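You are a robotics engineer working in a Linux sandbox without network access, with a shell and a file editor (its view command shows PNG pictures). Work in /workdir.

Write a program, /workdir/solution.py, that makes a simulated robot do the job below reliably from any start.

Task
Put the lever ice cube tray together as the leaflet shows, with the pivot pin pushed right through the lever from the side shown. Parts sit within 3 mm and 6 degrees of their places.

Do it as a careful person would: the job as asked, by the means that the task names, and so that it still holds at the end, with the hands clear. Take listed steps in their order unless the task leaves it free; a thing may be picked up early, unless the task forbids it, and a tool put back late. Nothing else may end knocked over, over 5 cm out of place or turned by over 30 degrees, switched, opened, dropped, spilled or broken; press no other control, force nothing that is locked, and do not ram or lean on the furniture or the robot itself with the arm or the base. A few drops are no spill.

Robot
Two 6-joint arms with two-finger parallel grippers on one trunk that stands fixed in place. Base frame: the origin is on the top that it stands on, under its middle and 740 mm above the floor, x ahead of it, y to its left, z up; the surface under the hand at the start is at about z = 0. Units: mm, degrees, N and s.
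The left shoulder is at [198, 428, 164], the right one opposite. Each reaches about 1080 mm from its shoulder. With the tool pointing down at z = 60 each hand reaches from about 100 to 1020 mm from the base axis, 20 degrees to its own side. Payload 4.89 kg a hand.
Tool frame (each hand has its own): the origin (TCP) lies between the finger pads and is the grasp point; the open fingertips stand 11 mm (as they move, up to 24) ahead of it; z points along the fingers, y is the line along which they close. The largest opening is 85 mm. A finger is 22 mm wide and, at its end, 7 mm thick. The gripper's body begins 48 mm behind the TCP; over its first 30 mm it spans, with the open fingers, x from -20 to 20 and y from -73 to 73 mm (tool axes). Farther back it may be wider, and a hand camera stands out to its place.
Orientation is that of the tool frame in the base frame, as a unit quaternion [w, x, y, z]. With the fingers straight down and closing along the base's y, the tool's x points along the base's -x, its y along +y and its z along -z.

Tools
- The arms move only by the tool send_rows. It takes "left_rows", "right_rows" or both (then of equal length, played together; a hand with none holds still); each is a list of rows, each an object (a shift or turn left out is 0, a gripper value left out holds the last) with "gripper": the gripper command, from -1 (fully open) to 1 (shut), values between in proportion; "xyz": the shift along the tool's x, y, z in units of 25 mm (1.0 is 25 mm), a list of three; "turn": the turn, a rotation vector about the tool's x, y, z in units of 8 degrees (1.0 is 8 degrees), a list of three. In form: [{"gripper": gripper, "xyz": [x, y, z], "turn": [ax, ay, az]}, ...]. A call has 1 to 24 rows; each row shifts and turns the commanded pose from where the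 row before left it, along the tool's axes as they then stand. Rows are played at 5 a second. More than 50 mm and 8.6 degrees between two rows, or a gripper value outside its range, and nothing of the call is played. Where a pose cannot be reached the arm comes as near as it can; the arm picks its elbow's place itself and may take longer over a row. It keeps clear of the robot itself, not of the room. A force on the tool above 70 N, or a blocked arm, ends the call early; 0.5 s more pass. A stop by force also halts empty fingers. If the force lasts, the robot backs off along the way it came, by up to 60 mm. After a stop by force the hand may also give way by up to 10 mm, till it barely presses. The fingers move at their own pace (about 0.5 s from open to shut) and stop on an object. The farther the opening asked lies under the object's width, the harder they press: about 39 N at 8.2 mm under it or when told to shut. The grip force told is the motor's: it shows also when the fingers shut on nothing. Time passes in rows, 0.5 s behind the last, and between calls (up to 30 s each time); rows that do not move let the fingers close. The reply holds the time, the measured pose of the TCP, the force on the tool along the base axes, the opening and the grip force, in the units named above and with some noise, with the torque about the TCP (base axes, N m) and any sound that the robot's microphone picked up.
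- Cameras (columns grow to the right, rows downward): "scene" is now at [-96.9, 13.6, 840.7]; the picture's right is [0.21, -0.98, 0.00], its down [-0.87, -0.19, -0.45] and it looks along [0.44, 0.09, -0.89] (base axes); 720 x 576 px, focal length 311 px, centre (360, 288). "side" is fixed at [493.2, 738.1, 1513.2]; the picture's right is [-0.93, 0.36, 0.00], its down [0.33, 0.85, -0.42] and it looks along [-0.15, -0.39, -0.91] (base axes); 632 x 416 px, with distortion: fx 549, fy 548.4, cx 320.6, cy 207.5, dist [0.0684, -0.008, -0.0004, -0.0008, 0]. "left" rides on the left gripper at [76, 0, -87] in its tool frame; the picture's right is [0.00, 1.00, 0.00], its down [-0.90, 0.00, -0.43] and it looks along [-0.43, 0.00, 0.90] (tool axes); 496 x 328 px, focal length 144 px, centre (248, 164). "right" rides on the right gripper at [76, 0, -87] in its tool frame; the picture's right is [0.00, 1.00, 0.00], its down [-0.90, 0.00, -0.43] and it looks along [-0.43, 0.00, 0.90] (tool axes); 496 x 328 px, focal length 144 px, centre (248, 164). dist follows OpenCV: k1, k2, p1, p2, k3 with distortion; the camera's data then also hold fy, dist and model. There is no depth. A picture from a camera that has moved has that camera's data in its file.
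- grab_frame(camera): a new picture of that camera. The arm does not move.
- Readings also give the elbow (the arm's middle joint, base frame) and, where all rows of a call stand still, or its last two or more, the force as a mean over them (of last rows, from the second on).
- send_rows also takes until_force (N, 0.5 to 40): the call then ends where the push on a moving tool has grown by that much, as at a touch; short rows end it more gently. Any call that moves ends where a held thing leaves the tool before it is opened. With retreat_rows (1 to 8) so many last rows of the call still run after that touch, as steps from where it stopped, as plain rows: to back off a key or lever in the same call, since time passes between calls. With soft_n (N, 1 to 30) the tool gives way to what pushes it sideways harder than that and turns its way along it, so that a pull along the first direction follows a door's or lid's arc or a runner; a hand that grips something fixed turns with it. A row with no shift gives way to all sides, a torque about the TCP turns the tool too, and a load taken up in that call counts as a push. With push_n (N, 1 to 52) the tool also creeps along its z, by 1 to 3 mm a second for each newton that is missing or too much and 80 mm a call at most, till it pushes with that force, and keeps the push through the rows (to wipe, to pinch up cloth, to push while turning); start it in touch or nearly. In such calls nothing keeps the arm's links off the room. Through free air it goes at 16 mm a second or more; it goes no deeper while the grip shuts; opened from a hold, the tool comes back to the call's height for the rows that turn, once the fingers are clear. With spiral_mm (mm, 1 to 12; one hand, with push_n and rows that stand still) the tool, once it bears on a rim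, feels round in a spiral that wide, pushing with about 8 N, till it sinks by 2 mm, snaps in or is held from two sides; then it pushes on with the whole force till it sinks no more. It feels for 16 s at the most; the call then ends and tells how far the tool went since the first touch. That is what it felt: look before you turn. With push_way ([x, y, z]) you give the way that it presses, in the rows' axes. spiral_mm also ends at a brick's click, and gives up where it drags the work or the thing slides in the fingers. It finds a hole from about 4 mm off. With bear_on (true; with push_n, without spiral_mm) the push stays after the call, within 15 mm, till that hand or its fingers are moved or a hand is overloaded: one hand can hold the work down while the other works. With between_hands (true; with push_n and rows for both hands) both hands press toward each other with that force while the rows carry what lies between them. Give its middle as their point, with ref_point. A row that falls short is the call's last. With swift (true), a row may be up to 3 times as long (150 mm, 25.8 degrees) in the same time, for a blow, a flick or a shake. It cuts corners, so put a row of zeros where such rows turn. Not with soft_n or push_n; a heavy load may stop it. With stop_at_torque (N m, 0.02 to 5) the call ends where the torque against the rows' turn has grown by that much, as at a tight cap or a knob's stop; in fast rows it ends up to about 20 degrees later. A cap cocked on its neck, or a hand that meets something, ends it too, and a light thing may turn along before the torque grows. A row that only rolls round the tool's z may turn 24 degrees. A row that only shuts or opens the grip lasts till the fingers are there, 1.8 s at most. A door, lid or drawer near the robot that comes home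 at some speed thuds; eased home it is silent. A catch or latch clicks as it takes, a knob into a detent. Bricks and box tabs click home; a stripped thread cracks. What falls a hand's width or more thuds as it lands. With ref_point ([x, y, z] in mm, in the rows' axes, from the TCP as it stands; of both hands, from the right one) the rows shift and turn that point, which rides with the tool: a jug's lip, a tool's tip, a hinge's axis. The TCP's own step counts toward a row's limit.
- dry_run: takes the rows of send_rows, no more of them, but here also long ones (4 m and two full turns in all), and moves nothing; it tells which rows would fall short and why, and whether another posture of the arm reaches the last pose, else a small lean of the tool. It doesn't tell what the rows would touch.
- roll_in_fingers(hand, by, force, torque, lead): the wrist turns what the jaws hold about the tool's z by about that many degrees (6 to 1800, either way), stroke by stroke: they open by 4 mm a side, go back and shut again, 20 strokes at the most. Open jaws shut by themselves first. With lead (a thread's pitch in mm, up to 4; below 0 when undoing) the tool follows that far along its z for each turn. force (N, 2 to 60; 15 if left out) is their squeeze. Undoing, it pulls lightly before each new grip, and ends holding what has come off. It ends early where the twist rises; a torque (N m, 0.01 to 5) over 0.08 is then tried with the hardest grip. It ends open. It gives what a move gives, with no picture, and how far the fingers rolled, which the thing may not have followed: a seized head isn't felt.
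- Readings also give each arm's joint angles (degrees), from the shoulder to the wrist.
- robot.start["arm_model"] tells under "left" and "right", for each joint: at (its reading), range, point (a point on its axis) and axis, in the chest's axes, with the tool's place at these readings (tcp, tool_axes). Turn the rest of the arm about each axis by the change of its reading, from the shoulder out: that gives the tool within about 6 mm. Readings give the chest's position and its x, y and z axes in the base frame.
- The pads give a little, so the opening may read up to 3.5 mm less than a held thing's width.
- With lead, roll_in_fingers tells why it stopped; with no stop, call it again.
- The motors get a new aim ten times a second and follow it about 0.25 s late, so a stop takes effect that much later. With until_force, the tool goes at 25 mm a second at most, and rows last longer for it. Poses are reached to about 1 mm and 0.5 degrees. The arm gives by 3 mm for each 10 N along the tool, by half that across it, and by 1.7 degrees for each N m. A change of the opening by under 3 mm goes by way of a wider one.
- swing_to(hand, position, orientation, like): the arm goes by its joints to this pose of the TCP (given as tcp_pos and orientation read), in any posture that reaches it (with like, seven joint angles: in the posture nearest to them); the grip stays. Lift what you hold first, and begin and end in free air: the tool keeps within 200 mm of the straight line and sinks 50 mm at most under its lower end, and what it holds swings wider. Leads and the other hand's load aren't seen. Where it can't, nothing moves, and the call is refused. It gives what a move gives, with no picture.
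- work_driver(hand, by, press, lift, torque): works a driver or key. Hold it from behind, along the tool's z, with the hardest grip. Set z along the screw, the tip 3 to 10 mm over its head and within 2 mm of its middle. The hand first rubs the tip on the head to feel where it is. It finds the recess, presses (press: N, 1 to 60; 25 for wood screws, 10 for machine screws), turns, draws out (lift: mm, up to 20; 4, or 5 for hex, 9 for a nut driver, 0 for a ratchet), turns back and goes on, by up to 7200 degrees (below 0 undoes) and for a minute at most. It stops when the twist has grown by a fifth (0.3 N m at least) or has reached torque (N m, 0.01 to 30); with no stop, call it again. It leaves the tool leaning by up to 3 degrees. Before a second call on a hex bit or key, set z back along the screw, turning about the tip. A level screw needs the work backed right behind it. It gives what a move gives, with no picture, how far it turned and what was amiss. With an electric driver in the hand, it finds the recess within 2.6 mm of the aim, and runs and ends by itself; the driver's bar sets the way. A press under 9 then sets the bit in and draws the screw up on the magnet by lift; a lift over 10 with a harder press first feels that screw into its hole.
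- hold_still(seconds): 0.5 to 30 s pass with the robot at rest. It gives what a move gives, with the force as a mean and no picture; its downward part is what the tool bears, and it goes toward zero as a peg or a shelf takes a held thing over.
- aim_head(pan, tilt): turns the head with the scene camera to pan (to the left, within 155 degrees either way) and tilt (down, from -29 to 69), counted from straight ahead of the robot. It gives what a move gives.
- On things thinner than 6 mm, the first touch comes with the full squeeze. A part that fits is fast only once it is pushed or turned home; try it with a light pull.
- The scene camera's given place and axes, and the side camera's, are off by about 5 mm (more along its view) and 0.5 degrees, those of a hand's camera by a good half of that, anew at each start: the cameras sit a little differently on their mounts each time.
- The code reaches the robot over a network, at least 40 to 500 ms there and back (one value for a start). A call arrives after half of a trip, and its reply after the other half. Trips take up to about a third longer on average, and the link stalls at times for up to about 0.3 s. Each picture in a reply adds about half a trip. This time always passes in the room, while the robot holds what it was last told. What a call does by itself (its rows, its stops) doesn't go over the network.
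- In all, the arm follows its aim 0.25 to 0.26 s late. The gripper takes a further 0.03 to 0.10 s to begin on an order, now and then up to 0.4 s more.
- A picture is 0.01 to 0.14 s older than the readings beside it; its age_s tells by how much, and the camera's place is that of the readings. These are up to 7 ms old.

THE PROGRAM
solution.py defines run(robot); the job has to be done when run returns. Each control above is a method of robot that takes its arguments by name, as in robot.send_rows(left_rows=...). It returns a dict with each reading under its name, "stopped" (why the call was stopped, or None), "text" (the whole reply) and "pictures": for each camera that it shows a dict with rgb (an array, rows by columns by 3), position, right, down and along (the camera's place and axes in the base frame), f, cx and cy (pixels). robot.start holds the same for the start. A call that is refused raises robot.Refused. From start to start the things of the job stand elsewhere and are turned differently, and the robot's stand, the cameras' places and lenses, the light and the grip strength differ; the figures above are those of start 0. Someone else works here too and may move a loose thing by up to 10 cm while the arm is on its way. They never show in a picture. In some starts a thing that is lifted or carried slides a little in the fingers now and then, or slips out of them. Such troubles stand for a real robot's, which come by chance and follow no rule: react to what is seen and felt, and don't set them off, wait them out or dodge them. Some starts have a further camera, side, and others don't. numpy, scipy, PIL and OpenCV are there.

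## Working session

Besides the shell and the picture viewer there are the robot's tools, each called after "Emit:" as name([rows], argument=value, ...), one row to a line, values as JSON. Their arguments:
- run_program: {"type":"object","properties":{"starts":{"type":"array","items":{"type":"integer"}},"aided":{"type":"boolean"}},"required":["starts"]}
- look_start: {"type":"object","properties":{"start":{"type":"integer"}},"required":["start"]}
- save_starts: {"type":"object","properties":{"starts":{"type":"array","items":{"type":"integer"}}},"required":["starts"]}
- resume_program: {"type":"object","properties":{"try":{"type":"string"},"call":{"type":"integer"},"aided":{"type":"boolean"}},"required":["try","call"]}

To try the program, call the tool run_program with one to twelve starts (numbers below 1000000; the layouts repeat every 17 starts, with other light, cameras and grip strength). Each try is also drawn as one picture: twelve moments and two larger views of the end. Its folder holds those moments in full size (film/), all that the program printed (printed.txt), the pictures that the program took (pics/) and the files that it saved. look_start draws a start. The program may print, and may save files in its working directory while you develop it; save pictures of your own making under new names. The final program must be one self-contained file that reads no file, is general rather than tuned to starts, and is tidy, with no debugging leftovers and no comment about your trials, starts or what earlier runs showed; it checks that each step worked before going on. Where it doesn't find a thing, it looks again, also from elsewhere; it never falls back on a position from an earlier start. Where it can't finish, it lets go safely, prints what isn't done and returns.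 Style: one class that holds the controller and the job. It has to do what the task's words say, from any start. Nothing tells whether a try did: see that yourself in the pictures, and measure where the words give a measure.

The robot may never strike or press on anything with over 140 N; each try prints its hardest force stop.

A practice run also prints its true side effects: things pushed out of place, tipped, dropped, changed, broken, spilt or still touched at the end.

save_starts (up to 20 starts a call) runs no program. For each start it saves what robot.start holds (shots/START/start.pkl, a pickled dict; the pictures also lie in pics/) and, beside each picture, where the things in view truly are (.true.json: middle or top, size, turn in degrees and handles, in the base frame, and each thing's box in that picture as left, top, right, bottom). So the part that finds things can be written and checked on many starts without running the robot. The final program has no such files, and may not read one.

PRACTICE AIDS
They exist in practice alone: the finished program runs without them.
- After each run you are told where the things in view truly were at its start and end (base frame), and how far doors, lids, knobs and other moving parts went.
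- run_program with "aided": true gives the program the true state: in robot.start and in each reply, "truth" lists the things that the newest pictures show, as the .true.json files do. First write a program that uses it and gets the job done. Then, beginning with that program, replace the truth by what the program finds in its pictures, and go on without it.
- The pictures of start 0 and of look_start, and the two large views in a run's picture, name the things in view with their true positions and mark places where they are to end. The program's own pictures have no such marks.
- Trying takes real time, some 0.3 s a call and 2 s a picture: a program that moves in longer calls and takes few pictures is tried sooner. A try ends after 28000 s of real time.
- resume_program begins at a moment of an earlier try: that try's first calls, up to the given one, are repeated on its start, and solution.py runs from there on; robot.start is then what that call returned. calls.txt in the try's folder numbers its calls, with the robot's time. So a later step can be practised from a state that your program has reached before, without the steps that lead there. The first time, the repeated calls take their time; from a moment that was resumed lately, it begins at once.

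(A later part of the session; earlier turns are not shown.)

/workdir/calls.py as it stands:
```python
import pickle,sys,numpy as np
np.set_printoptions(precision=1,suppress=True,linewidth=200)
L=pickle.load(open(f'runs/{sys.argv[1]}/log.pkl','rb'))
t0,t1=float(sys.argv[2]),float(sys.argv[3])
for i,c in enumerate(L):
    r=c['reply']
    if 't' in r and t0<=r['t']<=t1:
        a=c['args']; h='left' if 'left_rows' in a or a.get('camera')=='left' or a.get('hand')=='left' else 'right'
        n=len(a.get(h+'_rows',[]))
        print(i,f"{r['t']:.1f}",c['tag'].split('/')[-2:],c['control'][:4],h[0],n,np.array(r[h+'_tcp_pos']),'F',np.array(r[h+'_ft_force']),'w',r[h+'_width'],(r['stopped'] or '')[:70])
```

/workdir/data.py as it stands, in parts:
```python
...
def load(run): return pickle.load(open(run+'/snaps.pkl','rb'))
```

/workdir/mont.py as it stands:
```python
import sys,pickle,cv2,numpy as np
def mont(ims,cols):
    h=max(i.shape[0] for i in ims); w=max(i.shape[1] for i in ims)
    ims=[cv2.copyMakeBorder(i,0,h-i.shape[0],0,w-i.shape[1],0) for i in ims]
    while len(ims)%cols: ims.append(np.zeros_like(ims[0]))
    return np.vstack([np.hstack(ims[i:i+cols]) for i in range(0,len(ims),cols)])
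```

View /workdir/v/a.png

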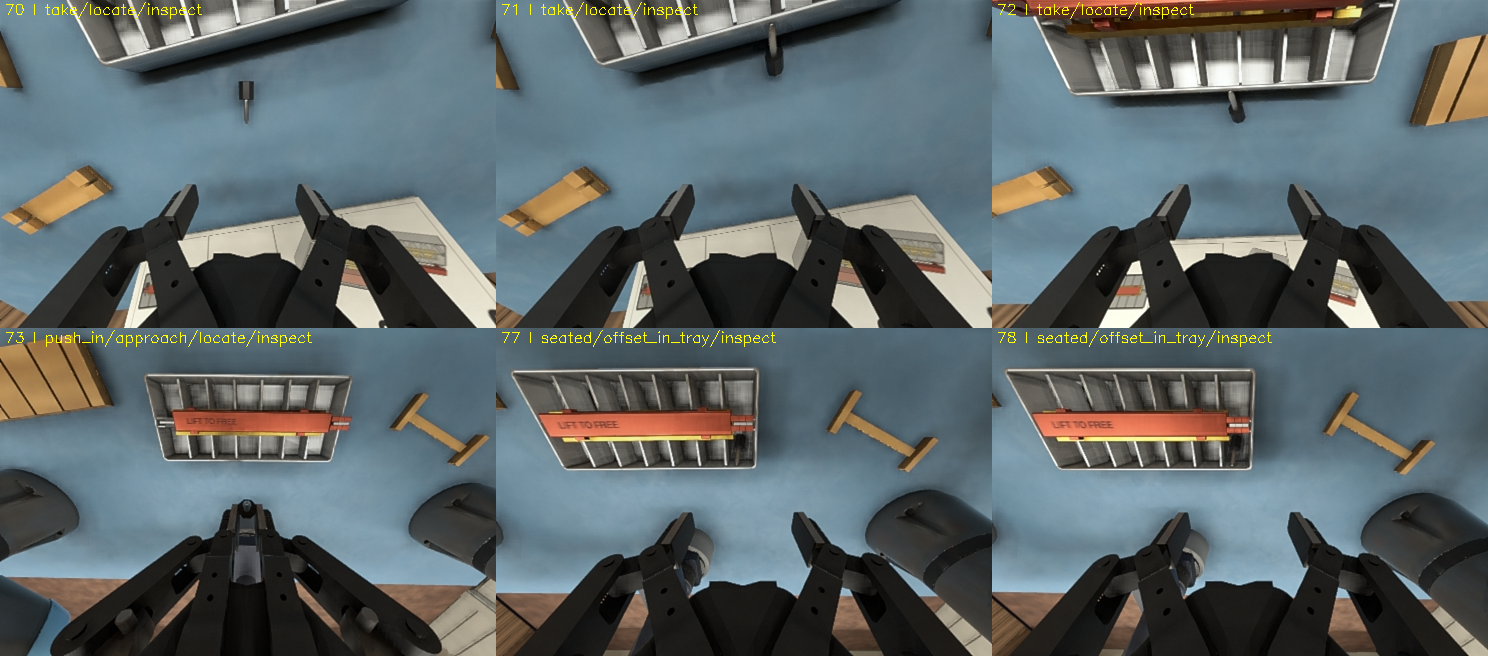

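```bash
cd /workdir && for d in runs/01[3-8]_*; do echo -n "$(basename $d): "; grep -h "align pin" $d/log.txt | sed -E 's/.*align pin ([0-9.]+) (err \[[^]]*\] [-0-9.]+ tilt ([0-9]+))? ?#([0-9]+).*/\1(t\3 #\4)/' | tr '\n' ' '; echo; done 2>/dev/null
```

```text
013_start18: 
013_start20: 
013_start21: 
013_start23: 
013_start24: 
013_start26: 
013_start27: 
013_start29: 
013_start30: 
013_start31: 
013_start32: 
013_start33: 
014_start0: 
014_start1: 
014_start2: 
014_start3: 
014_start5: 
014_start6: 
015_start0: 0.75(t90 #35) 0.52(t96 #40) 
015_start1: 0.75(t90 #43) 0.54(t95 #48) 
015_start10: 
015_start11: 
015_start2: 0.76(t90 #35) 0.59(t95 #40) 
015_start3: 0.70(t90 #35) 0.60(t95 #40) 
015_start4: 0.65(t90 #37) 0.62(t95 #42) 0.62(t95 #43) 0.60(t95 #44) 
015_start5: 0.75(t90 #35) 0.74(t95 #40) 
015_start6: 0.55(t90 #36) 0.76(t96 #41) 
015_start7: 0.72(t90 #35) 0.52(t95 #40) 
015_start8: 0.81(t90 #35) 0.66(t96 #40) 
015_start9: 0.69(t90 #38) 0.77(t96 #43) 
016_start10: 0.77(t90 #34) 0.69(t95 #39) 
016_start11: 0.86(t90 #35) 0.77(t95 #40) 
016_start12: 0.79(t90 #40) 0.80(t95 #45) 
016_start13: 0.75(t90 #34) 0.60(t95 #39) 
016_start14: 0.78(t90 #35) 0.80(t95 #40) 
016_start15: 0.74(t90 #44) 0.84(t96 #49) 
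016_start16: 0.73(t90 #35) 0.84(t95 #46) 
016_start4: 0.69(t90 #34) 0.59(t95 #39) 
017_start0: 0.77(t90 #64) 0.75(t90 #65) 0.75(t90 #66) 0.62(t96 #71) 
017_start2: 
017_start3: 0.78(t90 #38) 0.31(t180 #39) 0.45(t180 #44) 0.21(t180 #45) 0.41(t180 #50) 0.35(t180 #55) 0.36(t180 #60) 0.37(t180 #73) 0.33(t180 #86) 0.41(t180 #91) 0.33(t180 #96) 0.44(t180 #101) 0.40(t180 #102) 
017_start5: 0.77(t90 #42) 0.67(t90 #43) 0.74(t90 #44) 0.68(t96 #49) 
017_start6: 0.67(t90 #48) 0.74(t90 #49) 0.68(t90 #50) 0.58(t95 #55) 
017_start7: 
017_start8: 0.75(t90 #62) 0.49(t90 #63) 0.37(t90 #64) 0.68(t90 #69) 0.69(t96 #74) 
017_start9: 0.79(t90 #60) 0.87(t90 #61) 0.84(t90 #62) 0.68(t95 #67) 
018_start1: 
018_start10: 0.81(t90 #49) 0.68(t90 #50) 0.82(t90 #51) 0.64(t96 #65) 0.68(t96 #66) 
018_start11: 0.85(t90 #40) 0.69(t90 #41) 0.86(t90 #42) 0.69(t95 #47) 
018_start12: 0.84(t90 #70) 0.59(t139 #71) 0.60(t139 #72) 0.56(t119 #77) 0.48(t119 #78) 
018_start13: 0.76(t90 #86) 0.73(t90 #87) 0.60(t90 #88) 0.69(t96 #93) 
018_start14: 
018_start15: 0.75(t90 #44) 0.72(t90 #45) 0.68(t95 #50) 
018_start16: 0.77(t90 #44) 0.53(t90 #45) 0.52(t90 #46) 0.37(t90 #47) 0.78(t90 #52) 0.67(t95 #57) 
018_start2: 
018_start3: 
018_start4: 
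018_start7: 0.67(t90 #54) 0.64(t90 #55) 0.73(t90 #56) 0.64(t90 #57) 0.53(t96 #62) 
```

```bash
cd /workdir && grep -n "STOP" runs/018_start3/log.txt | cut -c1-250; awk '$1>=640' runs/018_start10/log.txt | grep -v "go FAIL" | cut -c1-200 | tail -70
```

```text
164: 895   STOP put_back stopped in row 10 (right hand): the force on the tool passed its limit at 70 N (the readings are from after the stop); the commanded pose is now the measured one None
 642   approach True [-32.   1.]
 646    INHAND pin [-0.8  0.7 -3.4] tilt 85
 646    align pan 0.78 err [-0.3 -0.6  0. ] 0.3 tilt 0 #56
 646   pivot_place [279.6 166.2   0. ]
 648    INHAND pin [-0.7 -0.3 -3. ] tilt 85
 648    align pan 0.76 err [-0.1 -0.6  0. ] -0.4 tilt 0 #57
 648   pivot_place [278.9 171.6   0. ]
 660   touch_down 2.3
 664     align pan 0.88 err [-0.  -0.5  0. ] -0.4 tilt 0 #58
 668   approach True [-32.    2.5]
 672    align pan 0.77 err [ 0.4 -0.5  0. ] -0.4 tilt 0 #59
 672   pivot_place [278.5 171.3   0. ]
 674    align pan 0.80 err [-0.  -0.6  0. ] -0.0 tilt 0 #60
 674   pivot_place [278.4 177.    0. ]
 683   touch_down 0.3
 687     align pan 0.86 err [ 0.2 -0.5  0. ] -0.1 tilt 0 #61
 691   approach True [-32.   -1.5]
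 694    align pan 0.76 err [ 0.4 -0.8  0. ] -0.1 tilt 0 #62
 694   pivot_place [278.  177.1   0. ]
 697    align pan 0.78 err [ 0.1 -0.6  0. ] -0.0 tilt 0 #63
 697   pivot_place [278.3 177.    0. ]
 699    align pan 0.79 err [0.1 0.1 0. ] 0.4 tilt 0 #64
 699   pivot_place [278.3 179.1   0. ]
 701  push_in pin True off [ 0.  -2.2  0.5] F [ 2.1  1.3 -4.7] w 14.9
 708    align pan 0.85 err [-0.2  0.5  0. ] 0.4 tilt 0 #65
 708    align pin 0.64 err [ 0.1 -0.3  5.5] 5.5 tilt 96 #65
 708   offset_in_tray pin (array([-2. , -0.8]), np.float64(0.1))
 722    align pan 0.83 err [0.3 0.3 0. ] 0.4 tilt 0 #66
 722    align pin 0.68 err [-0.8 -0.7  5.5] 6.5 tilt 96 #66
 722   offset_in_tray pin (array([-0. , -1.2]), np.float64(1.1))
 722  seated pin True
The tray is assembled.
 731  END [('spine', [1.0, -0.2, 16.0], 0, 2), ('rail', [1.0, -0.2, 23.0], 0, 0), ('lever', [16.5, 0.7, 38.0], 1, 0), ('pin', [108.6, -2.6, 39.0], -5, 96)]
 731  cpu 62.505477973
```

```bash
cd /workdir && ls runs/018_start1 | head; python - <<'P'
import pickle,numpy as np
s=pickle.load(open('shots/1/start.pkl','rb'))
print(s['arm_model']['left']['point'][0], s['chest position'], s['arm_model']['right']['point'][0])
P
grep -n "TESTDROP\|lay_aside\|seated\|pick \|put_back\|lower_in" runs/018_start2/log.txt | cut -c1-260
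```

```text
calls.txt
film
film.png
log.pkl
log.txt
pics
printed.txt
snaps.pkl
solution.py
[60.0, 420.0, 0.0] [0.0, -0.1, 164.1] [60.0, -420.0, 0.0]
12:  71   pick right spine True grip [ 6.1  0.  28.3] x [ 1. -0. -0.] w 2.4
14:  83  lower_in spine True off [ 1.  -0.7  0. ] F [ 0.4 -0.2 -0. ] w 2.4
17: 101  seated spine True
21: 152    TESTDROP divider [-0.8 -0.8] [([288.0, 272.0, 29.0], -88.0, 6), ([288.0, 249.0, 26.0], -88.0, 68)]
22: 152   pick left divider False grip [ 0.2 -0.  50.4] x [ 1. -0. -0.] w 26.9
26: 170    TESTDROP divider [ 1.3 -8. ] [([288.0, 253.0, 18.0], 90.0, 90)]
27: 170   pick left divider False grip [-0.7  0.  54.3] x [ 1. -0. -0.] w 26.8
29: 182   pick left divider True grip [-0.5  0.  51.1] x [ 1. -0. -0.] w 2.5
32: 196  lower_in divider True off [-0.2  0.  -4.8] F [ 0.  -0.3 -2.3] w 2.5
34: 205  seated divider True
36: 224    TESTDROP divider [-0.9  1.9] [([287.0, 291.0, 20.0], -88.0, 86), ([288.0, 253.0, 18.0], 93.0, 90)]
37: 224   pick left divider False grip [ 1.3 -0.  50.7] x [ 1. -0. -0.] w 27.0
41: 240    TESTDROP divider [ 8.  11.7] [([283.0, 401.0, 29.0], -88.0, 6), ([293.0, 384.0, 35.0], -90.0, 43), ([287.0, 291.0, 20.0], -88.0, 86), ([288.0, 253.0, 18.0], 77.0, 90)]
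42: 240   pick left divider False grip [-4.  -0.  52.4] x [ 1.  -0.   0.2] w 26.5
46: 256    TESTDROP divider [-2.3  1.7] [([168.0, 470.0, 1.0], 36.0, 90), ([294.0, 380.0, 18.0], -73.0, 90), ([288.0, 292.0, 20.0], -87.0, 86), ([289.0, 253.0, 18.0], 69.0, 90)]
47: 256   pick left divider False grip [-4.9  0.  55.4] x [ 1.  -0.   0.2] w 26.7
51: 272   pick left divider True grip [-3.2 -0.  52.3] x [ 1.  -0.   0.2] w 2.6
53: 289  lower_in divider True off [-0.  -0.5 -3.7] F [-0.3 -0.2 -0.3] w 2.6
55: 298  seated divider True
107: 344    pick left divider True grip [  0.  -23.4  51.1] x [ 0.  -0.7 -0.7] w 17.9
108: 356    put_back divider None
109: 356   lay_aside left divider True [360.  480.    1.3]
112: 374   pick left divider True grip [  0.  -20.3  57.2] x [-0.  -0.9 -0.5] w 18.0
114: 390  lower_in divider True off [ 1.2 -1.1 -0.6] F [-0.7 -0.5 -0.2] w 18.0
116: 400  seated divider True
187: 502    pick left divider True grip [  0.  -24.6  35.2] x [-0.   0.6 -0.8] w 18.0
188: 513    put_back divider None
189: 513   lay_aside left divider True [420.  360.    1.3]
192: 530   pick left divider True grip [  0.  -23.5  49.3] x [ 0.  -0.7 -0.7] w 17.9
194: 548  lower_in divider True off [ 0.   0.2 -0.1] F [0.5 0.2 0.2] w 17.9
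196: 559  seated divider True
213: 638   pick left divider True grip [  0.  -21.7  51.1] x [ 0.  -0.7 -0.7] w 18.0
216: 652  lower_in divider True off [-1.2  0.1 -0.9] F [ 0.4 -0.6 -0.1] w 18.0
218: 668  seated divider False
219: 673   pick left divider False grip [-0.   0.  50.9] x [-1.  0. -0.] w 26.8
220: 680   pick left divider False grip [-0.   0.  50.9] x [-1.  0. -0.] w 26.5
221: 686   pick left divider False grip [-0.   0.  50.9] x [-1.  0. -0.] w 26.7
222: 694   pick left divider False grip [-0.   0.  50.9] x [-1.  0. -0.] w 27.1
223: 700   pick left divider False grip [-0.   0.  50.9] x [-1.  0. -0.] w 26.9
224: 706   pick left divider False grip [-0.   0.  50.9] x [-1.  0. -0.] w 26.9
225: 714   pick left divider False grip [-0.   0.  50.9] x [-1.  0. -0.] w 26.9
226: 720   pick left divider False grip [-0.   0.  50.9] x [-1.  0. -0.] w 26.7
227: 727   pick left divider False grip [-0.   0.  50.9] x [-1.  0. -0.] w 26.5
```

```bash
cd /workdir && for s in 4 14; do echo == $s; grep -n "TESTDROP\|lay_aside\|seated\|pick \|put_back\|lower_in\|Not done" runs/018_start$s/log.txt | cut -c1-260; done
```

```text
== 4
12:  76    TESTDROP spine [-1.3 -0. ] [([466.0, -300.0, 41.0], -87.0, 4)]
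13:  76   pick right spine False grip [ 8.  -0.  28.3] x [ 1. -0. -0.] w 26.6
15:  88   pick right spine True grip [ 8.2 -0.  28.8] x [ 1. -0. -0.] w 2.4
33: 158  lower_in spine True off [ -3.9   0.7 -10.5] F [ 0.8  0.4 -1. ] w 2.4
36: 175  seated spine False
37: 186   pick right spine True grip [ 7.8 -0.  27.5] x [ 1. -0. -0.] w 2.2
55: 263  lower_in spine True off [ 3.6 -0.5 -2. ] F [ 1.3 -0.4 -1.5] w 2.2
69: 282  seated spine True
73: 331    TESTDROP divider [ 4.4 -5.1] [([238.0, 207.0, 29.0], -116.0, 6), ([234.0, 183.0, 26.0], -116.0, 68)]
74: 331   pick left divider False grip [ 0.1 -0.  50.6] x [ 1. -0. -0.] w 27.0
78: 347    TESTDROP divider [-4.1  4.8] [([257.0, 245.0, 29.0], -116.0, 6), ([203.0, 245.0, 17.0], 177.0, 89), ([235.0, 186.0, 18.0], -115.0, 90)]
79: 347   pick left divider False grip [-0.2  0.  54.7] x [ 1. -0. -0.] w 26.9
83: 362    TESTDROP divider [6.9 4.2] [([315.0, 362.0, 29.0], -116.0, 6), ([296.0, 325.0, 29.0], -116.0, 6), ([262.0, 231.0, 24.0], 154.0, 89), ([198.0, 250.0, 13.0], 154.0, 93), ([236.0, 189.0, 18.0], -143.0, 90)]
84: 362   pick left divider False grip [-0.9  0.  50.2] x [ 1. -0. -0.] w 26.7
88: 379    TESTDROP divider [-2.2 -6.3] [([296.0, 324.0, 29.0], -116.0, 6), ([285.0, 299.0, 18.0], 101.0, 90), ([262.0, 231.0, 24.0], 154.0, 89), ([197.0, 250.0, 13.0], 154.0, 93), ([236.0, 189.0, 18.0], -141.0, 90)]
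89: 379   pick left divider False grip [ 0.1 -0.  50.6] x [ 1. -0. -0.] w 27.1
93: 395    TESTDROP divider [-2.3 -3.4] [([316.0, 365.0, 29.0], -116.0, 6), ([300.0, 349.0, 30.0], -116.0, 61), ([287.0, 300.0, 18.0], 103.0, 90), ([265.0, 234.0, 23.0], 154.0, 89), ([196.0, 253.0, 13.0], 154.0, 93), ([237.0, 191.0, 18.0], 151.0, 90)]
94: 395   pick left divider False grip [ 0.2 -0.  51.9] x [ 1. -0. -0.] w 26.7
100: 414   pick left divider False grip [-2.8  0.  57.1] x [ 1. -0. -0.] w 26.6
103: 431   pick left divider False grip [-0.7  0.  58.1] x [ 1. -0. -0.] w 26.7
109: 456   pick left divider True grip [  0.  -23.5  50.1] x [-0.   0.7  0.7] w 18.0
111: 469  lower_in divider True off [0.3 1.1 0.2] F [-0.4 -0.1 -0.6] w 18.0
113: 482  seated divider True
121: 538   pick left divider True grip [  0.  -20.3  56.1] x [-0.  -0.9 -0.5] w 17.9
124: 552  lower_in divider True off [-0.5  0.3 -1.6] F [-0.9 -0.7 -0.7] w 17.9
126: 562  seated divider True
144: 685   pick left divider True grip [-2.3  0.  54.6] x [ 1. -0. -0.] w 2.4
146: 699  lower_in divider True off [-1.2  0.2 -1.6] F [-0.5 -0.4 -2.5] w 2.4
148: 708  seated divider True
153: 726   pick left divider True grip [  0.  -23.1  50.7] x [-0.   0.7  0.7] w 18.2
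156: 739   STOP lower_in stopped in row 11 (left hand): the held thing left the tool; the commanded pose is now the measured one None
157: 739  lower_in divider True off [ 13.6   0.2 -14.3] F [ 0.7 -0.3 -0. ] w 0.1
159: 750  seated divider False
160: 758   pick left divider True grip [ 0.2 -0.  51.1] x [ 1. -0. -0.] w 2.4
180: 862  lower_in divider False off [  7.   -1.5 -81.2] F [-0.   0.1 -0.5] w 2.4
183: 868  put_back divider None
193: 940    pick left divider True grip [  0.  -21.   35.9] x [-0.  -0.6  0.8] w 17.9
194: 954    put_back divider None
195: 954   lay_aside left divider True [360.  120.    1.3]
198: 970   pick left divider True grip [  0.  -23.5  49.8] x [-0.   0.7  0.7] w 17.7
200: 980    STOP lower_in/settle stopped in row 4 (left hand): the held thing left the tool; the commanded pose is now the measured one None
201: 982  lower_in divider True off [ 18.    0.4 -16.9] F [ 0.8  0.8 -0.7] w 0.0
203: 994  seated divider False
204:1000   pick left divider False grip [-0.   0.  50.9] x [-1.  0. -0.] w 26.9
205:1008   pick left divider False grip [-0.   0.  50.9] x [-1.  0. -0.] w 26.9
206:1014   pick left divider False grip [-0.   0.  50.9] x [-1.  0. -0.] w 26.9
207:1020   pick left divider False grip [-0.   0.  50.9] x [-1.  0. -0.] w 26.9
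208:1028   pick left divider False grip [-0.   0.  50.9] x [-1.  0. -0.] w 26.8
209:1034   pick left divider False grip [-0.   0.  50.9] x [-1.  0. -0.] w 26.8
210:1041   pick left divider False grip [-0.   0.  50.9] x [-1.  0. -0.] w 26.8
211:1047   pick left divider False grip [-0.   0.  50.9] x [-1.  0. -0.] w 26.8
212:1052   pick left divider False grip [-0.   0.  50.9] x [-1.  0. -0.] w 26.8
213:1058   pick left divider False grip [-0.   0.  50.9] x [-1.  0. -0.] w 26.8
214:1063   pick left divider False grip [-0.   0.  50.9] x [-1.  0. -0.] w 26.8
215:1068   pick left divider False grip [-0.   0.  50.9] x [-1.  0. -0.] w 26.8
216:Not done: dividers, link rail, lever, pivot pin (the divider doesn't go into its place).
== 14
12:  88   pick right spine True grip [ 7.1  0.  28.8] x [-1.  0. -0.] w 2.2
14: 103  lower_in spine True off [-0.7  0.5 -0.4] F [-0.2  0.2 -0.2] w 2.2
17: 126  seated spine True
21: 187    TESTDROP divider [1.1 2.9] []
22: 187   pick left divider False grip [-0.1  0.  50.6] x [ 1. -0. -0.] w 26.9
24: 200   pick left divider True grip [ 1.4 -0.  50.6] x [ 1. -0. -0.] w 2.4
26: 216  lower_in divider True off [-1.7 -0.6 -5.4] F [ 1.2 -0.4 -1.5] w 2.4
28: 227  seated divider True
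30: 242   pick left divider True grip [-0.1  0.  50.6] x [ 1. -0. -0.] w 2.6
33: 256  lower_in divider True off [-0.7 -1.6 -5.3] F [ 0.1  0.7 -1.1] w 2.6
35: 266  seated divider True
37: 286    TESTDROP divider [16.7  3. ] []
38: 286   pick left divider False grip [-0.   0.  51.6] x [ 1. -0. -0.] w 26.8
40: 304    TESTDROP divider [-3.2 -0.7] [([303.0, 388.0, 29.0], -63.0, 6), ([327.0, 376.0, 29.0], -64.0, 64)]
41: 304   pick left divider False grip [-1.   0.  50.9] x [ 1. -0. -0.] w 26.9
45: 325    TESTDROP divider [15.8 -9.1] [([332.0, 360.0, 20.0], 115.0, 94), ([320.0, 397.0, 18.0], -37.0, 90)]
46: 325   pick left divider False grip [ 0.9 -0.  55.4] x [ 1. -0. -0.] w 27.1
50: 345   pick left divider True grip [-5.  0. 52.] x [ 1.  -0.   0.2] w 2.3
52: 362  lower_in divider True off [ 1.2  0.1 -3.5] F [-0.7  0.8 -1.6] w 2.3
54: 373  seated divider True
56: 391   pick left divider True grip [-3.8 -0.  51.8] x [ 1.  -0.   0.2] w 2.2
58: 411  lower_in divider True off [ 0.6  0.8 -4. ] F [-0.4  0.9 -0.8] w 2.2
60: 421  seated divider True
68: 499    pick left divider True grip [  0.  -23.7  49.5] x [ 0.  -0.7 -0.7] w 18.3
69: 511    put_back divider None
70: 511   lay_aside left divider True [180.  360.    1.3]
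74: 538   pick left divider True grip [  0.  -23.7  50.4] x [-0.   0.7  0.7] w 18.0
76: 553   STOP lower_in stopped in row 5 (left hand): the held thing left the tool; the commanded pose is now the measured one None
77: 553  lower_in divider True off [ 28.4   0.5 -27.9] F [-0.6 -0.7  0.3] w 0.0
82: 574  seated divider False
120: 675    pick left divider True grip [  0.  -25.   40.6] x [ 0.  -0.3  0.9] w 18.3
121: 688    put_back divider None
122: 688   lay_aside left divider True [420.  480.    1.3]
125: 712   pick left divider True grip [  0.  -23.6  50.6] x [-0.   0.7  0.7] w 18.0
144: 823     STOP lower_in/approach/go stopped in row 8 (left hand): the held thing left the tool; the commanded pose is now the measured one None
147: 824  lower_in divider False off [ 72.8   1.2 -70.7] F [0.5 0.1 0.3] w 0.0
153: 885    pick right divider False grip [  0.  -21.8  41.9] x [ 0.  -0.3  0.9] w 41.9
154: 885   lay_aside right divider True [199.4 -51.3  14. ]
155: 912    pick right divider False grip [  0.  -19.4  43.3] x [ 0.  -0.3  0.9] w 41.4
156: 912   lay_aside right divider True [199.4 -51.3  14. ]
157: 941    pick right divider False grip [  0.  -23.3  41.9] x [ 0.  -0.3  0.9] w 42.2
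158: 941   lay_aside right divider True [199.4 -51.3  14. ]
159: 971    pick right divider False grip [  0.  -21.6  41.4] x [ 0.  -0.3  0.9] w 42.0
160: 971   lay_aside right divider True [199.4 -51.3  14. ]
161:1000    pick right divider False grip [  0.  -22.6  41.1] x [ 0.  -0.3  0.9] w 41.2
162:1000   lay_aside right divider True [199.4 -51.3  14. ]
163:1027    pick right divider False grip [  0.  -20.2  41. ] x [ 0.  -0.3  0.9] w 42.0
164:1027   lay_aside right divider True [199.4 -51.3  14. ]
165:1057    pick right divider False grip [  0. -23.  43.] x [ 0.  -0.3  0.9] w 42.1
166:1057   lay_aside right divider True [199.4 -51.3  14. ]
167:1088    pick right divider False grip [  0.  -21.5  42.8] x [ 0.  -0.3  0.9] w 42.4
168:1088   lay_aside right divider True [199.4 -51.3  14. ]
169:1117    pick right divider False grip [  0.  -21.9  42.2] x [ 0.  -0.3  0.9] w 42.4
170:1117   lay_aside right divider True [199.4 -51.3  14. ]
171:1147    pick right divider False grip [  0. -22.  42.] x [ 0.  -0.3  0.9] w 41.7
172:1147   lay_aside right divider True [199.4 -51.3  14. ]
173:1176    pick right divider False grip [  0.  -22.1  41.6] x [ 0.  -0.3  0.9] w 41.7
174:1176   lay_aside right divider True [199.4 -51.3  14. ]
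175:Not done: dividers, link rail, lever, pivot pin (the divider doesn't go into its place).
```

```bash
cd /workdir && cat drops.py; python drops.py '0*' 2>&1 | cut -c1-250 | head -60
```

```text
import pickle,glob,sys,numpy as np
for run in sorted(glob.glob('/workdir/runs/'+sys.argv[1]+'_*')):
    try: L=pickle.load(open(run+'/log.pkl','rb'))
    except Exception: continue
    prev=None;shut={}
    for c in L:
        r=c['reply'] if isinstance(c,dict) else None
        if not r or 't' not in r: continue
        for h in ('left','right'):
            rows=c['args'].get(h+'_rows') or []
            g=[x['gripper'] for x in rows if 'gripper' in x]
            if g: shut[h]=(r['t'],np.array(r[h+'_tcp_pos'])) if g[-1]>0.99 and r[h+'_width']>1.5 else None
            elif shut.get(h) and prev and r[h+'_width']<prev[h+'_width']-1.4:
                print(run[-11:],c.get('tag'),h,'w',prev[h+'_width'],r[h+'_width'],'dt',round(prev['t']-shut[h][0],1),round(r['t']-shut[h][0],1),'moved',np.round(np.array(r[h+'_tcp_pos'])-shut[h][1]),(r['stopped'] or '')[:60]); shut[h]=None
        prev=r
013_start18 divider lift left w 2.3 0.0 dt 0.0 1.9 moved [ 0. -1. 46.] stopped in row 7 (left hand): the held thing left the tool; 
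013_start29 divider lift left w 2.3 0.2 dt 0.0 2.2 moved [-2. -1. 52.] stopped in row 7 (left hand): the held thing left the tool; 
013_start29 divider lift left w 2.3 0.1 dt 0.0 1.9 moved [-0.  1. 44.] stopped in row 7 (left hand): the held thing left the tool; 
013_start30 lever lift right w 22.2 0.0 dt 0.0 1.7 moved [ 0. -0. 40.] 
015_start10 take/pick left w 2.3 0.4 dt 0.0 2.2 moved [-2. -1. 66.] 
015_start11 take/pick left w 2.7 0.0 dt 0.0 2.5 moved [-0.  1. 66.] 
016_start11 take/pick left w 2.5 0.1 dt 0.0 2.7 moved [ 0. -0. 67.] stopped in row 8 (left hand): the held thing left the tool; 
016_start12 take/pick left w 2.1 0.0 dt 0.0 2.1 moved [-0.  0. 57.] stopped in row 8 (left hand): the held thing left the tool; 
016_start15 take/pick right w 2.4 0.0 dt 0.0 2.6 moved [-0. -0. 67.] 
/017_start6 take/pick left w 2.3 0.2 dt 0.0 2.0 moved [-1.  1. 55.] stopped in row 8 (left hand): the held thing left the tool; 
/017_start6 take/pick left w 21.9 0.0 dt 0.0 1.6 moved [-1. -1. 40.] 
018_start14 lower_in left w 18.0 0.0 dt 15.5 17.2 moved [  42. -328.   69.] stopped in row 5 (left hand): the held thing left the tool; 
018_start14 lower_in/approach/go left w 18.0 0.0 dt 109.7 113.2 moved [-160. -581.  112.] stopped in row 8 (left hand): the held thing left the tool; 
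/018_start4 lower_in left w 18.2 0.1 dt 12.6 15.2 moved [ -66. -448.   33.] stopped in row 11 (left hand): the held thing left the tool;
/018_start4 lower_in/settle left w 17.7 0.0 dt 10.8 12.3 moved [-123. -237.   72.] stopped in row 4 (left hand): the held thing left the tool; 
```

```bash
cd /workdir && python calls.py 018_start4 718 742 | cut -c1-200; python calls.py 018_start4 962 984 | cut -c1-200; python calls.py 018_start14 530 556 | cut -c1-200; grep -n INHAND runs/018_start4/log.txt runs/018_start14/log.txt runs/018_start2/log.txt | cut -c1-150 | head -70
```

```text
394 718.5 ['take', 'go'] send l 7 [317.2 376.2  60.7] F [-0.5  0.4  0.8] w 42.3 
395 720.0 ['take', 'settle'] send l 4 [316.1 378.1  59.6] F [0.3 0.5 0.4] w 42.3 
396 721.9 ['take', 'pick'] send l 5 [316.6 379.3  40.4] F [-0.1  0.3  0.8] w 42.3 stopped in row 5 (left hand): the force on the tool changed by as much
397 723.4 ['take', 'pick'] send l 1 [316.8 379.9  41.4] F [ 1.  -0.1  6.5] w 18.2 
398 725.6 ['take', 'pick'] send l 8 [315.8 378.9 111.4] F [0.1 0.5 0. ] w 18.2 
399 730.7 ['inspect', 'go'] send l 22 [245.7 -53.3 158.9] F [ 0.1  1.  -0.2] w 18.2 
401 733.4 ['approach', 'go'] send l 8 [251.4 -66.7 136.7] F [ 0.9 -0.6 -0.1] w 18.2 
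402 734.8 ['lower_in'] send l 4 [250.7 -67.8 106.3] F [-0.2 -0.8 -0.5] w 18.2 
403 736.0 ['lower_in', 'settle'] send l 3 [250.7 -67.9 106.2] F [ 0.   0.  -0.4] w 18.2 
404 738.6 ['lower_in'] send l 15 [251.  -67.7  74.4] F [-0.4  0.4  0.5] w 0.1 stopped in row 11 (left hand): the held thing left the tool; the comma
405 739.6 ['release'] send l 1 [251.  -67.7  74.4] F [-0.6 -0.1  0.3] w 26.1 
406 741.0 ['release'] send l 4 [251.2 -68.7 106.2] F [ 2.  -0.3 -0.1] w 26.1 
538 963.2 ['take', 'go'] send l 7 [365.  170.   43.6] F [0.5 0.6 0.3] w 42.2 
539 964.6 ['take', 'settle'] send l 4 [366.9 170.5  42.1] F [-1.1  1.1  0.3] w 42.2 
540 966.5 ['take', 'pick'] send l 5 [368.1 170.9  23.6] F [-0.3  0.2  0.8] w 42.2 stopped in row 5 (left hand): the force on the tool changed by as much
541 967.5 ['take', 'pick'] send l 1 [368.6 170.5  24.8] F [-0.1  0.9  4.2] w 17.7 
542 969.7 ['take', 'pick'] send l 8 [367.8 169.3  92.3] F [-0.3 -0.4 -0.6] w 17.7 
543 972.8 ['inspect', 'go'] send l 12 [242.2 -53.7 159.3] F [ 0.4  1.  -0.2] w 17.7 
545 975.5 ['approach', 'go'] send l 8 [245.6 -71.1 135.3] F [ 0.1  0.2 -0.6] w 17.7 
546 976.9 ['lower_in'] send l 4 [245.8 -70.1 111.3] F [-0.6  0.2 17.9] w 17.7 
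547 978.3 ['lower_in', 'settle'] send l 4 [246.5 -70.3 109. ] F [-0.2 -3.7 26.7] w 17.7 
548 979.8 ['lower_in', 'settle'] send l 4 [245.6 -66.9  96.6] F [-0.1  0.5  0.3] w 0.0 stopped in row 4 (left hand): the held thing left the tool; the comman
549 981.8 ['lower_in'] send l 12 [246.2 -68.3  78.5] F [0.7 0.3 1.1] w 0.0 stopped in row 7 (left hand): the force on the tool changed by as much
550 982.8 ['release'] send l 1 [245.7 -68.3  77.7] F [-0.2  0.5 -0.2] w 26.0 
551 984.0 ['release'] send l 3 [244.3 -67.9 107.2] F [-0.2 -0.4  0.1] w 26.0 
247 530.5 ['take', 'settle'] send l 4 [204.4 319.3  43.6] F [-0.2 -0.8 -0.8] w 41.9 
248 532.1 ['take', 'settle'] send l 4 [202.8 318.4  42.4] F [0.4 1.  0.2] w 41.9 
249 534.4 ['take', 'pick'] send l 5 [203.8 317.1  23.5] F [-0.3  0.4  0.7] w 41.9 stopped in row 5 (left hand): the force on the tool changed by as much
250 535.6 ['take', 'pick'] send l 1 [203.8 317.   25. ] F [-0.4 -1.5  4.4] w 18.0 
251 538.1 ['take', 'pick'] send l 8 [204.7 317.2  93.3] F [-0.4 -1.1 -0.4] w 18.0 
252 541.8 ['inspect', 'go'] send l 13 [254.9  45.3 158.3] F [ 0.2 -1.4 -0.7] w 18.0 
254 545.0 ['approach', 'go'] send l 7 [246.2 -10.1 136. ] F [ 0.3  0.3 -0.2] w 18.0 
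255 546.6 ['lower_in'] send l 4 [246.6 -10.8 107.2] F [ 0.8  0.2 -0.9] w 18.0 
256 548.0 ['lower_in', 'settle'] send l 3 [247.7 -10.5 106.2] F [-0.1 -0.6 -0.1] w 18.0 
257 549.6 ['lower_in', 'settle'] send l 4 [246.3  -9.  105.2] F [ 0.2 -0.5  0.3] w 18.0 
258 551.1 ['lower_in', 'settle'] send l 4 [245.6 -10.2 106.3] F [ 1.4 -1.3  0.2] w 18.0 
259 552.8 ['lower_in'] send l 15 [245.9 -10.5  94.2] F [ 0.7  0.1 -0.7] w 0.0 stopped in row 5 (left hand): the held thing left the tool; the comman
260 554.0 ['release'] send l 1 [245.9 -10.5  94.2] F [-0.1  0.  -0.3] w 25.9 
261 555.2 ['release'] send l 2 [246.5  -9.3 106. ] F [ 0.7 -0.4  0.2] w 25.9 
runs/018_start4/log.txt:16:  92      INHAND spine [0.6 0.  4.8] tilt 5
runs/018_start4/log.txt:18: 103      INHAND spine [-1.  -0.6  4.7] tilt 1
runs/018_start4/log.txt:21: 117      INHAND spine [-1.  -0.3  4.8] tilt 0
runs/018_start4/log.txt:24: 128      INHAND spine [-1.5  0.4  4.4] tilt 1
runs/018_start4/log.txt:27: 139      INHAND spine [-1.   0.5  4.6] tilt 0
runs/018_start4/log.txt:30: 151      INHAND spine [-1.5  0.3  4.1] tilt 0
runs/018_start4/log.txt:38: 187      INHAND spine [-1.7  0.3 -0.8] tilt 8
runs/018_start4/log.txt:42: 209      INHAND spine [-1.8 -0.3 -0.5] tilt 8
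runs/018_start4/log.txt:45: 222      INHAND spine [-1.6  0.5 -0.2] tilt 8
runs/018_start4/log.txt:52: 254      INHAND spine [-1.7  0.2 -0.8] tilt 8
runs/018_start4/log.txt:122: 543      INHAND divider [ 0.2 -0.5 -1.9] tilt 29
runs/018_start4/log.txt:154: 731      INHAND divider [ 2.3  0.6 -1.7] tilt 46
runs/018_start4/log.txt:168: 806      INHAND divider [-1.8  0.6 -0.3] tilt 15
runs/018_start4/log.txt:177: 852      INHAND divider [-1.5 -0.   0.4] tilt 19
runs/018_start14/log.txt:31: 246      INHAND divider [-0.2 -0.3 -4.9] tilt 1
runs/018_start14/log.txt:127: 737      INHAND divider [-0.5  2.7  0.3] tilt 35
runs/018_start14/log.txt:130: 755      INHAND divider [0.3 4.8 0.7] tilt 31
runs/018_start14/log.txt:133: 769      INHAND divider [-0.2  3.8  0.2] tilt 33
runs/018_start14/log.txt:136: 787      INHAND divider [0.6 4.7 0.5] tilt 30
runs/018_start14/log.txt:139: 805      INHAND divider [0.3 5.3 0. ] tilt 28
runs/018_start14/log.txt:142: 819      INHAND divider [-0.4  5.8 -0. ] tilt 27
runs/018_start2/log.txt:30: 186      INHAND divider [-0.7  0.2  3. ] tilt 0
runs/018_start2/log.txt:214: 641      INHAND divider [-0.1 -2.  -2.2] tilt 42
```

```bash
cd /workdir && for r in 015_start10 015_start11 016_start11 016_start12 016_start15 017_start6; do echo "== $r"; grep -A7 -m2 "pick .* False" runs/$r/log.txt | grep -v "go FAIL" | cut -c1-210 | head -14; done; for r in 013_start18 013_start29; do echo == $r; ls runs/$r | tr '\n' ' '; tail -30 runs/$r/printed.txt | cut -c1-200; done
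```

```text
== 015_start10
 273   pick left divider False grip [ 0.2 -0.  50.7] x [ 1. -0. -0.] w 26.8
 278    align divider 0.38 err [  4.  -22.4 -10.7] -3.1 tilt 68 #29
 278   locate divider False
 278   missing divider
 290    align divider 0.82 err [0.2 0.6 0.3] -0.1 tilt 6 #30
 300   pick left divider True grip [-0.4  0.  53.8] x [ 1. -0. -0.] w 2.6
 306     align pan 0.93 err [-0.  -0.1  0. ] -0.3 tilt 0 #31
 314  lower_in divider True off [-0.5 -0.3 -2.2] F [ 0.1 -0.4 -0.9] w 2.6
--
 472   pick left divider False grip [-20.9  -0.   44.2] x [ 1. -0. -0.] w 26.9
 485    align divider 0.59 err [   5.8 -105.9  -11.7] 1.3 tilt 90 #50
 485   locate divider False
 485   missing divider
Not done: dividers, link rail, lever, pivot pin (the divider doesn't go into its place).
== 015_start11
 300   pick left divider False grip [ 0.2  0.  50.4] x [-1.  0. -0.] w 26.6
 302    align divider 0.56 err [ -6.5  24.6 -11.7] 0.1 tilt 90 #25
 302   locate divider False
 302   missing divider
 304    align divider 0.84 err [-0.8  1.   0.3] 0.4 tilt 6 #26
 314   pick left divider True grip [ 0.   0.  50.2] x [-1.  0. -0.] w 2.5
 320     align pan 0.93 err [-0.3  0.3  0. ] -0.2 tilt 0 #27
 330  lower_in divider True off [-0.4 -0.3 -5.9] F [-0.2 -0.2 -1.4] w 2.5
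== 016_start11
 386   pick left divider False grip [-19.8   0.   44. ] x [-1.  0. -0.] w 26.7
 388    align divider 0.96 err [-1.4  0.7  0.3] 0.1 tilt 0 #29
 399   pick left divider True grip [-20.8   0.   44.3] x [-1.  0. -0.] w 2.5
 404     align pan 0.95 err [-0.1  0.4  0. ] -0.2 tilt 0 #30
 415  lower_in divider True off [ 0.4 -1.2 -0.6] F [-0.   0.9 -1.1] w 2.5
 426   feel -0.2
 426  seated divider True
 440    align rail 0.73 err [-0.4  0.2  0. ] 0.4 tilt 0 #31
== 016_start12
 257   pick left divider False grip [-3.4 -0.  52.5] x [ 1.  -0.   0.2] w 27.0
 258    align divider 0.95 err [-0.4 -0.1  0.3] 0.7 tilt 0 #27
 269   pick left divider True grip [-4.4  0.  52.4] x [ 1.  -0.   0.2] w 2.1
 273     align pan 0.90 err [-0.7 -0.5  0. ] -0.0 tilt 0 #28
 281  lower_in divider True off [ 0.9 -0.4 -3.3] F [ 1.2  0.  -1.6] w 2.1
 289   feel 0.1
 289  seated divider True
 293    align divider 0.97 err [-0.   0.1  0.3] -0.2 tilt 0 #29
== 016_start15
 321   pick right divider False grip [-15.4   0.   52.4] x [ 0.8 -0.   0.6] w 26.7
 344    align divider 0.96 err [-0.  -0.4  0.3] 0.4 tilt 0 #26
== 017_start6
  75   pick right spine False grip [ 7.3 -0.  27.4] x [ 1. -0. -0.] w 27.1
  76    align spine 0.69 err [  2.6   0.3 -10.7] 0.1 tilt 0 #11
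  88   pick right spine True grip [ 6.9  0.  26.4] x [ 1. -0. -0.] w 2.6
  92      INHAND spine [-2.4 -0.2 10.9] tilt 0
  92     align pan 0.91 err [0.2 0.2 0. ] -0.3 tilt 0 #12
 100  lower_in spine True off [0.3 0.9 2.4] F [-0.2 -1.2 -1. ] w 2.6
 111   touch_down -5.7
 120   touch_down 0.1
--
 193   pick left divider False grip [-0.2  0.  51.5] x [ 1. -0. -0.] w 27.0
 194    align divider 0.89 err [ -2.1   0.5 -11.7] 0.7 tilt 0 #21
 209    TESTDROP divider [ 0.9 -0.6] []
 209   pick left divider False grip [-0.4  0.  51.8] x [ 1. -0. -0.] w 26.7
 210    align divider 0.90 err [ -1.7   0.1 -11.7] -0.3 tilt 0 #22
== 013_start18
calls.txt film film.png log.pkl log.txt pics printed.txt snaps.pkl solution.py == 013_start29
calls.txt film film.png log.pkl log.txt pics printed.txt snaps.pkl solution.py 
```

```bash
cd /workdir && python calls.py 018_start3 862 900 | cut -c1-220; sed -n 150,168p runs/018_start3/log.txt | cut -c1-200
```

```text
490 863.1 ['lower_in'] send r 3 [373.6 -14.3  88.6] F [-0.4 -0.7 -0.9] w 30.2 
491 864.4 ['lower_in', 'settle'] send r 3 [373.5 -14.4  88.4] F [ 0.2 -0.6 -2. ] w 30.2 
492 866.6 ['lower_in'] send r 11 [373.4 -15.9  67.2] F [0.1 0.1 0.7] w 30.2 stopped in row 8 (right hand): the force on the tool changed by as muc
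493 867.7 ['release'] send r 1 [373.1 -15.5  67.1] F [-0.4  0.4  0.3] w 38.1 
494 869.1 ['release'] send r 4 [373.2 -15.3 105.6] F [-0.3  0.1  0.5] w 38.1 
495 870.2 ['touch_down', 'go'] send r 2 [375.3 -13.3 102.8] F [ 0.9 -0.4  0.4] w 0.0 
496 871.7 ['touch_down', 'settle'] send r 4 [375.4 -13.3 100.8] F [0.3 0.8 0.4] w 0.0 
497 873.1 ['touch_down', 'settle'] send r 4 [374.9 -15.1 102.7] F [ 0.7 -0.6  0. ] w 0.0 
498 874.5 ['touch_down', 'settle'] send r 4 [375.7 -13.9 101.5] F [ 0.2 -0.3 -0.8] w 0.0 
499 876.6 ['seated', 'touch_down'] send r 11 [374.1 -13.5  79.7] F [-1.   0.2  0.7] w 0.0 stopped in row 7 (right hand): the force on the tool changed by as muc
500 877.9 ['seated', 'touch_down'] send r 3 [374.5 -14.5 103.4] F [-0.8  0.9 -0.1] w 0.0 
501 879.2 ['take', 'go'] send r 2 [374.4 -13.6 105.7] F [-1.1 -0.4  0.1] w 54.4 
502 880.4 ['take', 'settle'] send r 3 [375.1 -13.2 105.6] F [-0.2 -0.2  0.5] w 54.4 
503 882.7 ['take', 'pick'] send r 8 [376.1 -13.1  66.6] F [ 0.  -0.2  0.1] w 54.4 
504 884.2 ['take', 'pick'] send r 1 [376.1 -13.1  66.7] F [0.6 0.8 1.2] w 30.1 
505 885.8 ['take', 'pick'] send r 5 [375.8 -14.3 101.1] F [ 0.   0.2 -1.4] w 30.1 
506 890.9 ['put_back', 'go'] send r 21 [ 395.7 -442.1   49.7] F [ 0.2 -0.7 -0.6] w 30.1 
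507 892.3 ['put_back', 'settle'] send r 4 [ 395.1 -440.9   52.2] F [ 0.7 -0.8 -1.2] w 30.1 
508 894.9 ['put_back'] send r 10 [ 396.  -440.6   23.7] F [ 0.3 -0.7 -1. ] w 30.1 stopped in row 10 (right hand): the force on the tool passed its limit
509 895.9 ['put_back', 'release'] send r 1 [ 396.  -440.6   23.4] F [0.5 0.1 0. ] w 38.2 
510 897.9 ['put_back', 'release'] send r 7 [ 395.6 -440.   107.6] F [-1.  -0.2 -0.1] w 38.2 
 839     search pan 0.45 err [-29.5  -0.8   0. ] 0.1 tilt 0
 839     align pan 0.80 err [0.1 0.1 0. ] -0.3 tilt 0 #51
 850      INHAND rail [-0.1 -0.5 -5. ] tilt 180
 850     search pan 0.44 err [-29.3  -0.9   0. ] 0.1 tilt 0
 850     align pan 0.79 err [0.2 0.1 0. ] -0.3 tilt 0 #52
 852   approach True [-1.5  0. ]
 860      INHAND rail [-0.   0.3 -4.8] tilt 180
 860     search pan 0.47 err [-4.8  1.1  0. ] -0.8 tilt 0
 860     align pan 0.79 err [-0.1 -0.1  0. ] -0.3 tilt 0 #53
 862   approach True [1.5 0. ]
 867  lower_in rail True off [ -1.7   1.6 -14.1] F [ 0.1 -0.1 -0.7] w 30.2
 878   touch_down 13.9
 878  seated rail False
 886   pick right rail True grip [-1.2  0.  16.8] x [-1.  0. -0.] w 30.1
 895   STOP put_back stopped in row 10 (right hand): the force on the tool passed its limit at 70 N (the readings are from after the stop); the commanded pose is now the measured one None
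 898  put_back rail None
Not done: link rail, lever, pivot pin (the rail doesn't go into its place).
 902  END [('spine', [0.0, 0.0, 16.0], 0, 0), ('rail', [-65.0, -418.5, -13.0], 56, 180), ('lever', [-277.7, -434.8, -9.0], 67, 0), ('pin', [-9.6, -239.0, -12.0], -82, 90)]
 902  cpu 41.5170999
```

```bash
cd /workdir && python - <<'P'
import pickle,cv2,numpy as np
from mont import mont
ims=[]
for r,i in (('016_start10',39),('016_start11',40),('016_start13',39),('016_start4',39),('015_start0',40),('015_start1',48),('015_start7',40),('018_start7',62),('017_start6',55),('018_start12',77),('018_start12',78),('016_start15',49)):
    s=pickle.load(open(f'runs/{r}/snaps.pkl','rb'))[i]
    im=s['pic']['rgb'][...,::-1]
    p=s['pic']; c=s['known']['pin'][:3,3]+[0,0,7]-np.array(p['position'])
    u=int(c@p['right']/(c@p['along'])*p['f']+p['cx']); v=int(c@p['down']/(c@p['along'])*p['f']+p['cy'])
    crop=cv2.resize(im[v-35:v+35,u-35:u+35],None,fx=5,fy=5,interpolation=cv2.INTER_CUBIC)
    cv2.putText(crop,r,(4,14),0,.5,(0,255,255)); ims.append(crop)
cv2.imwrite('v/a.png',mont(ims,4))
P
```

```text
(no output)
```

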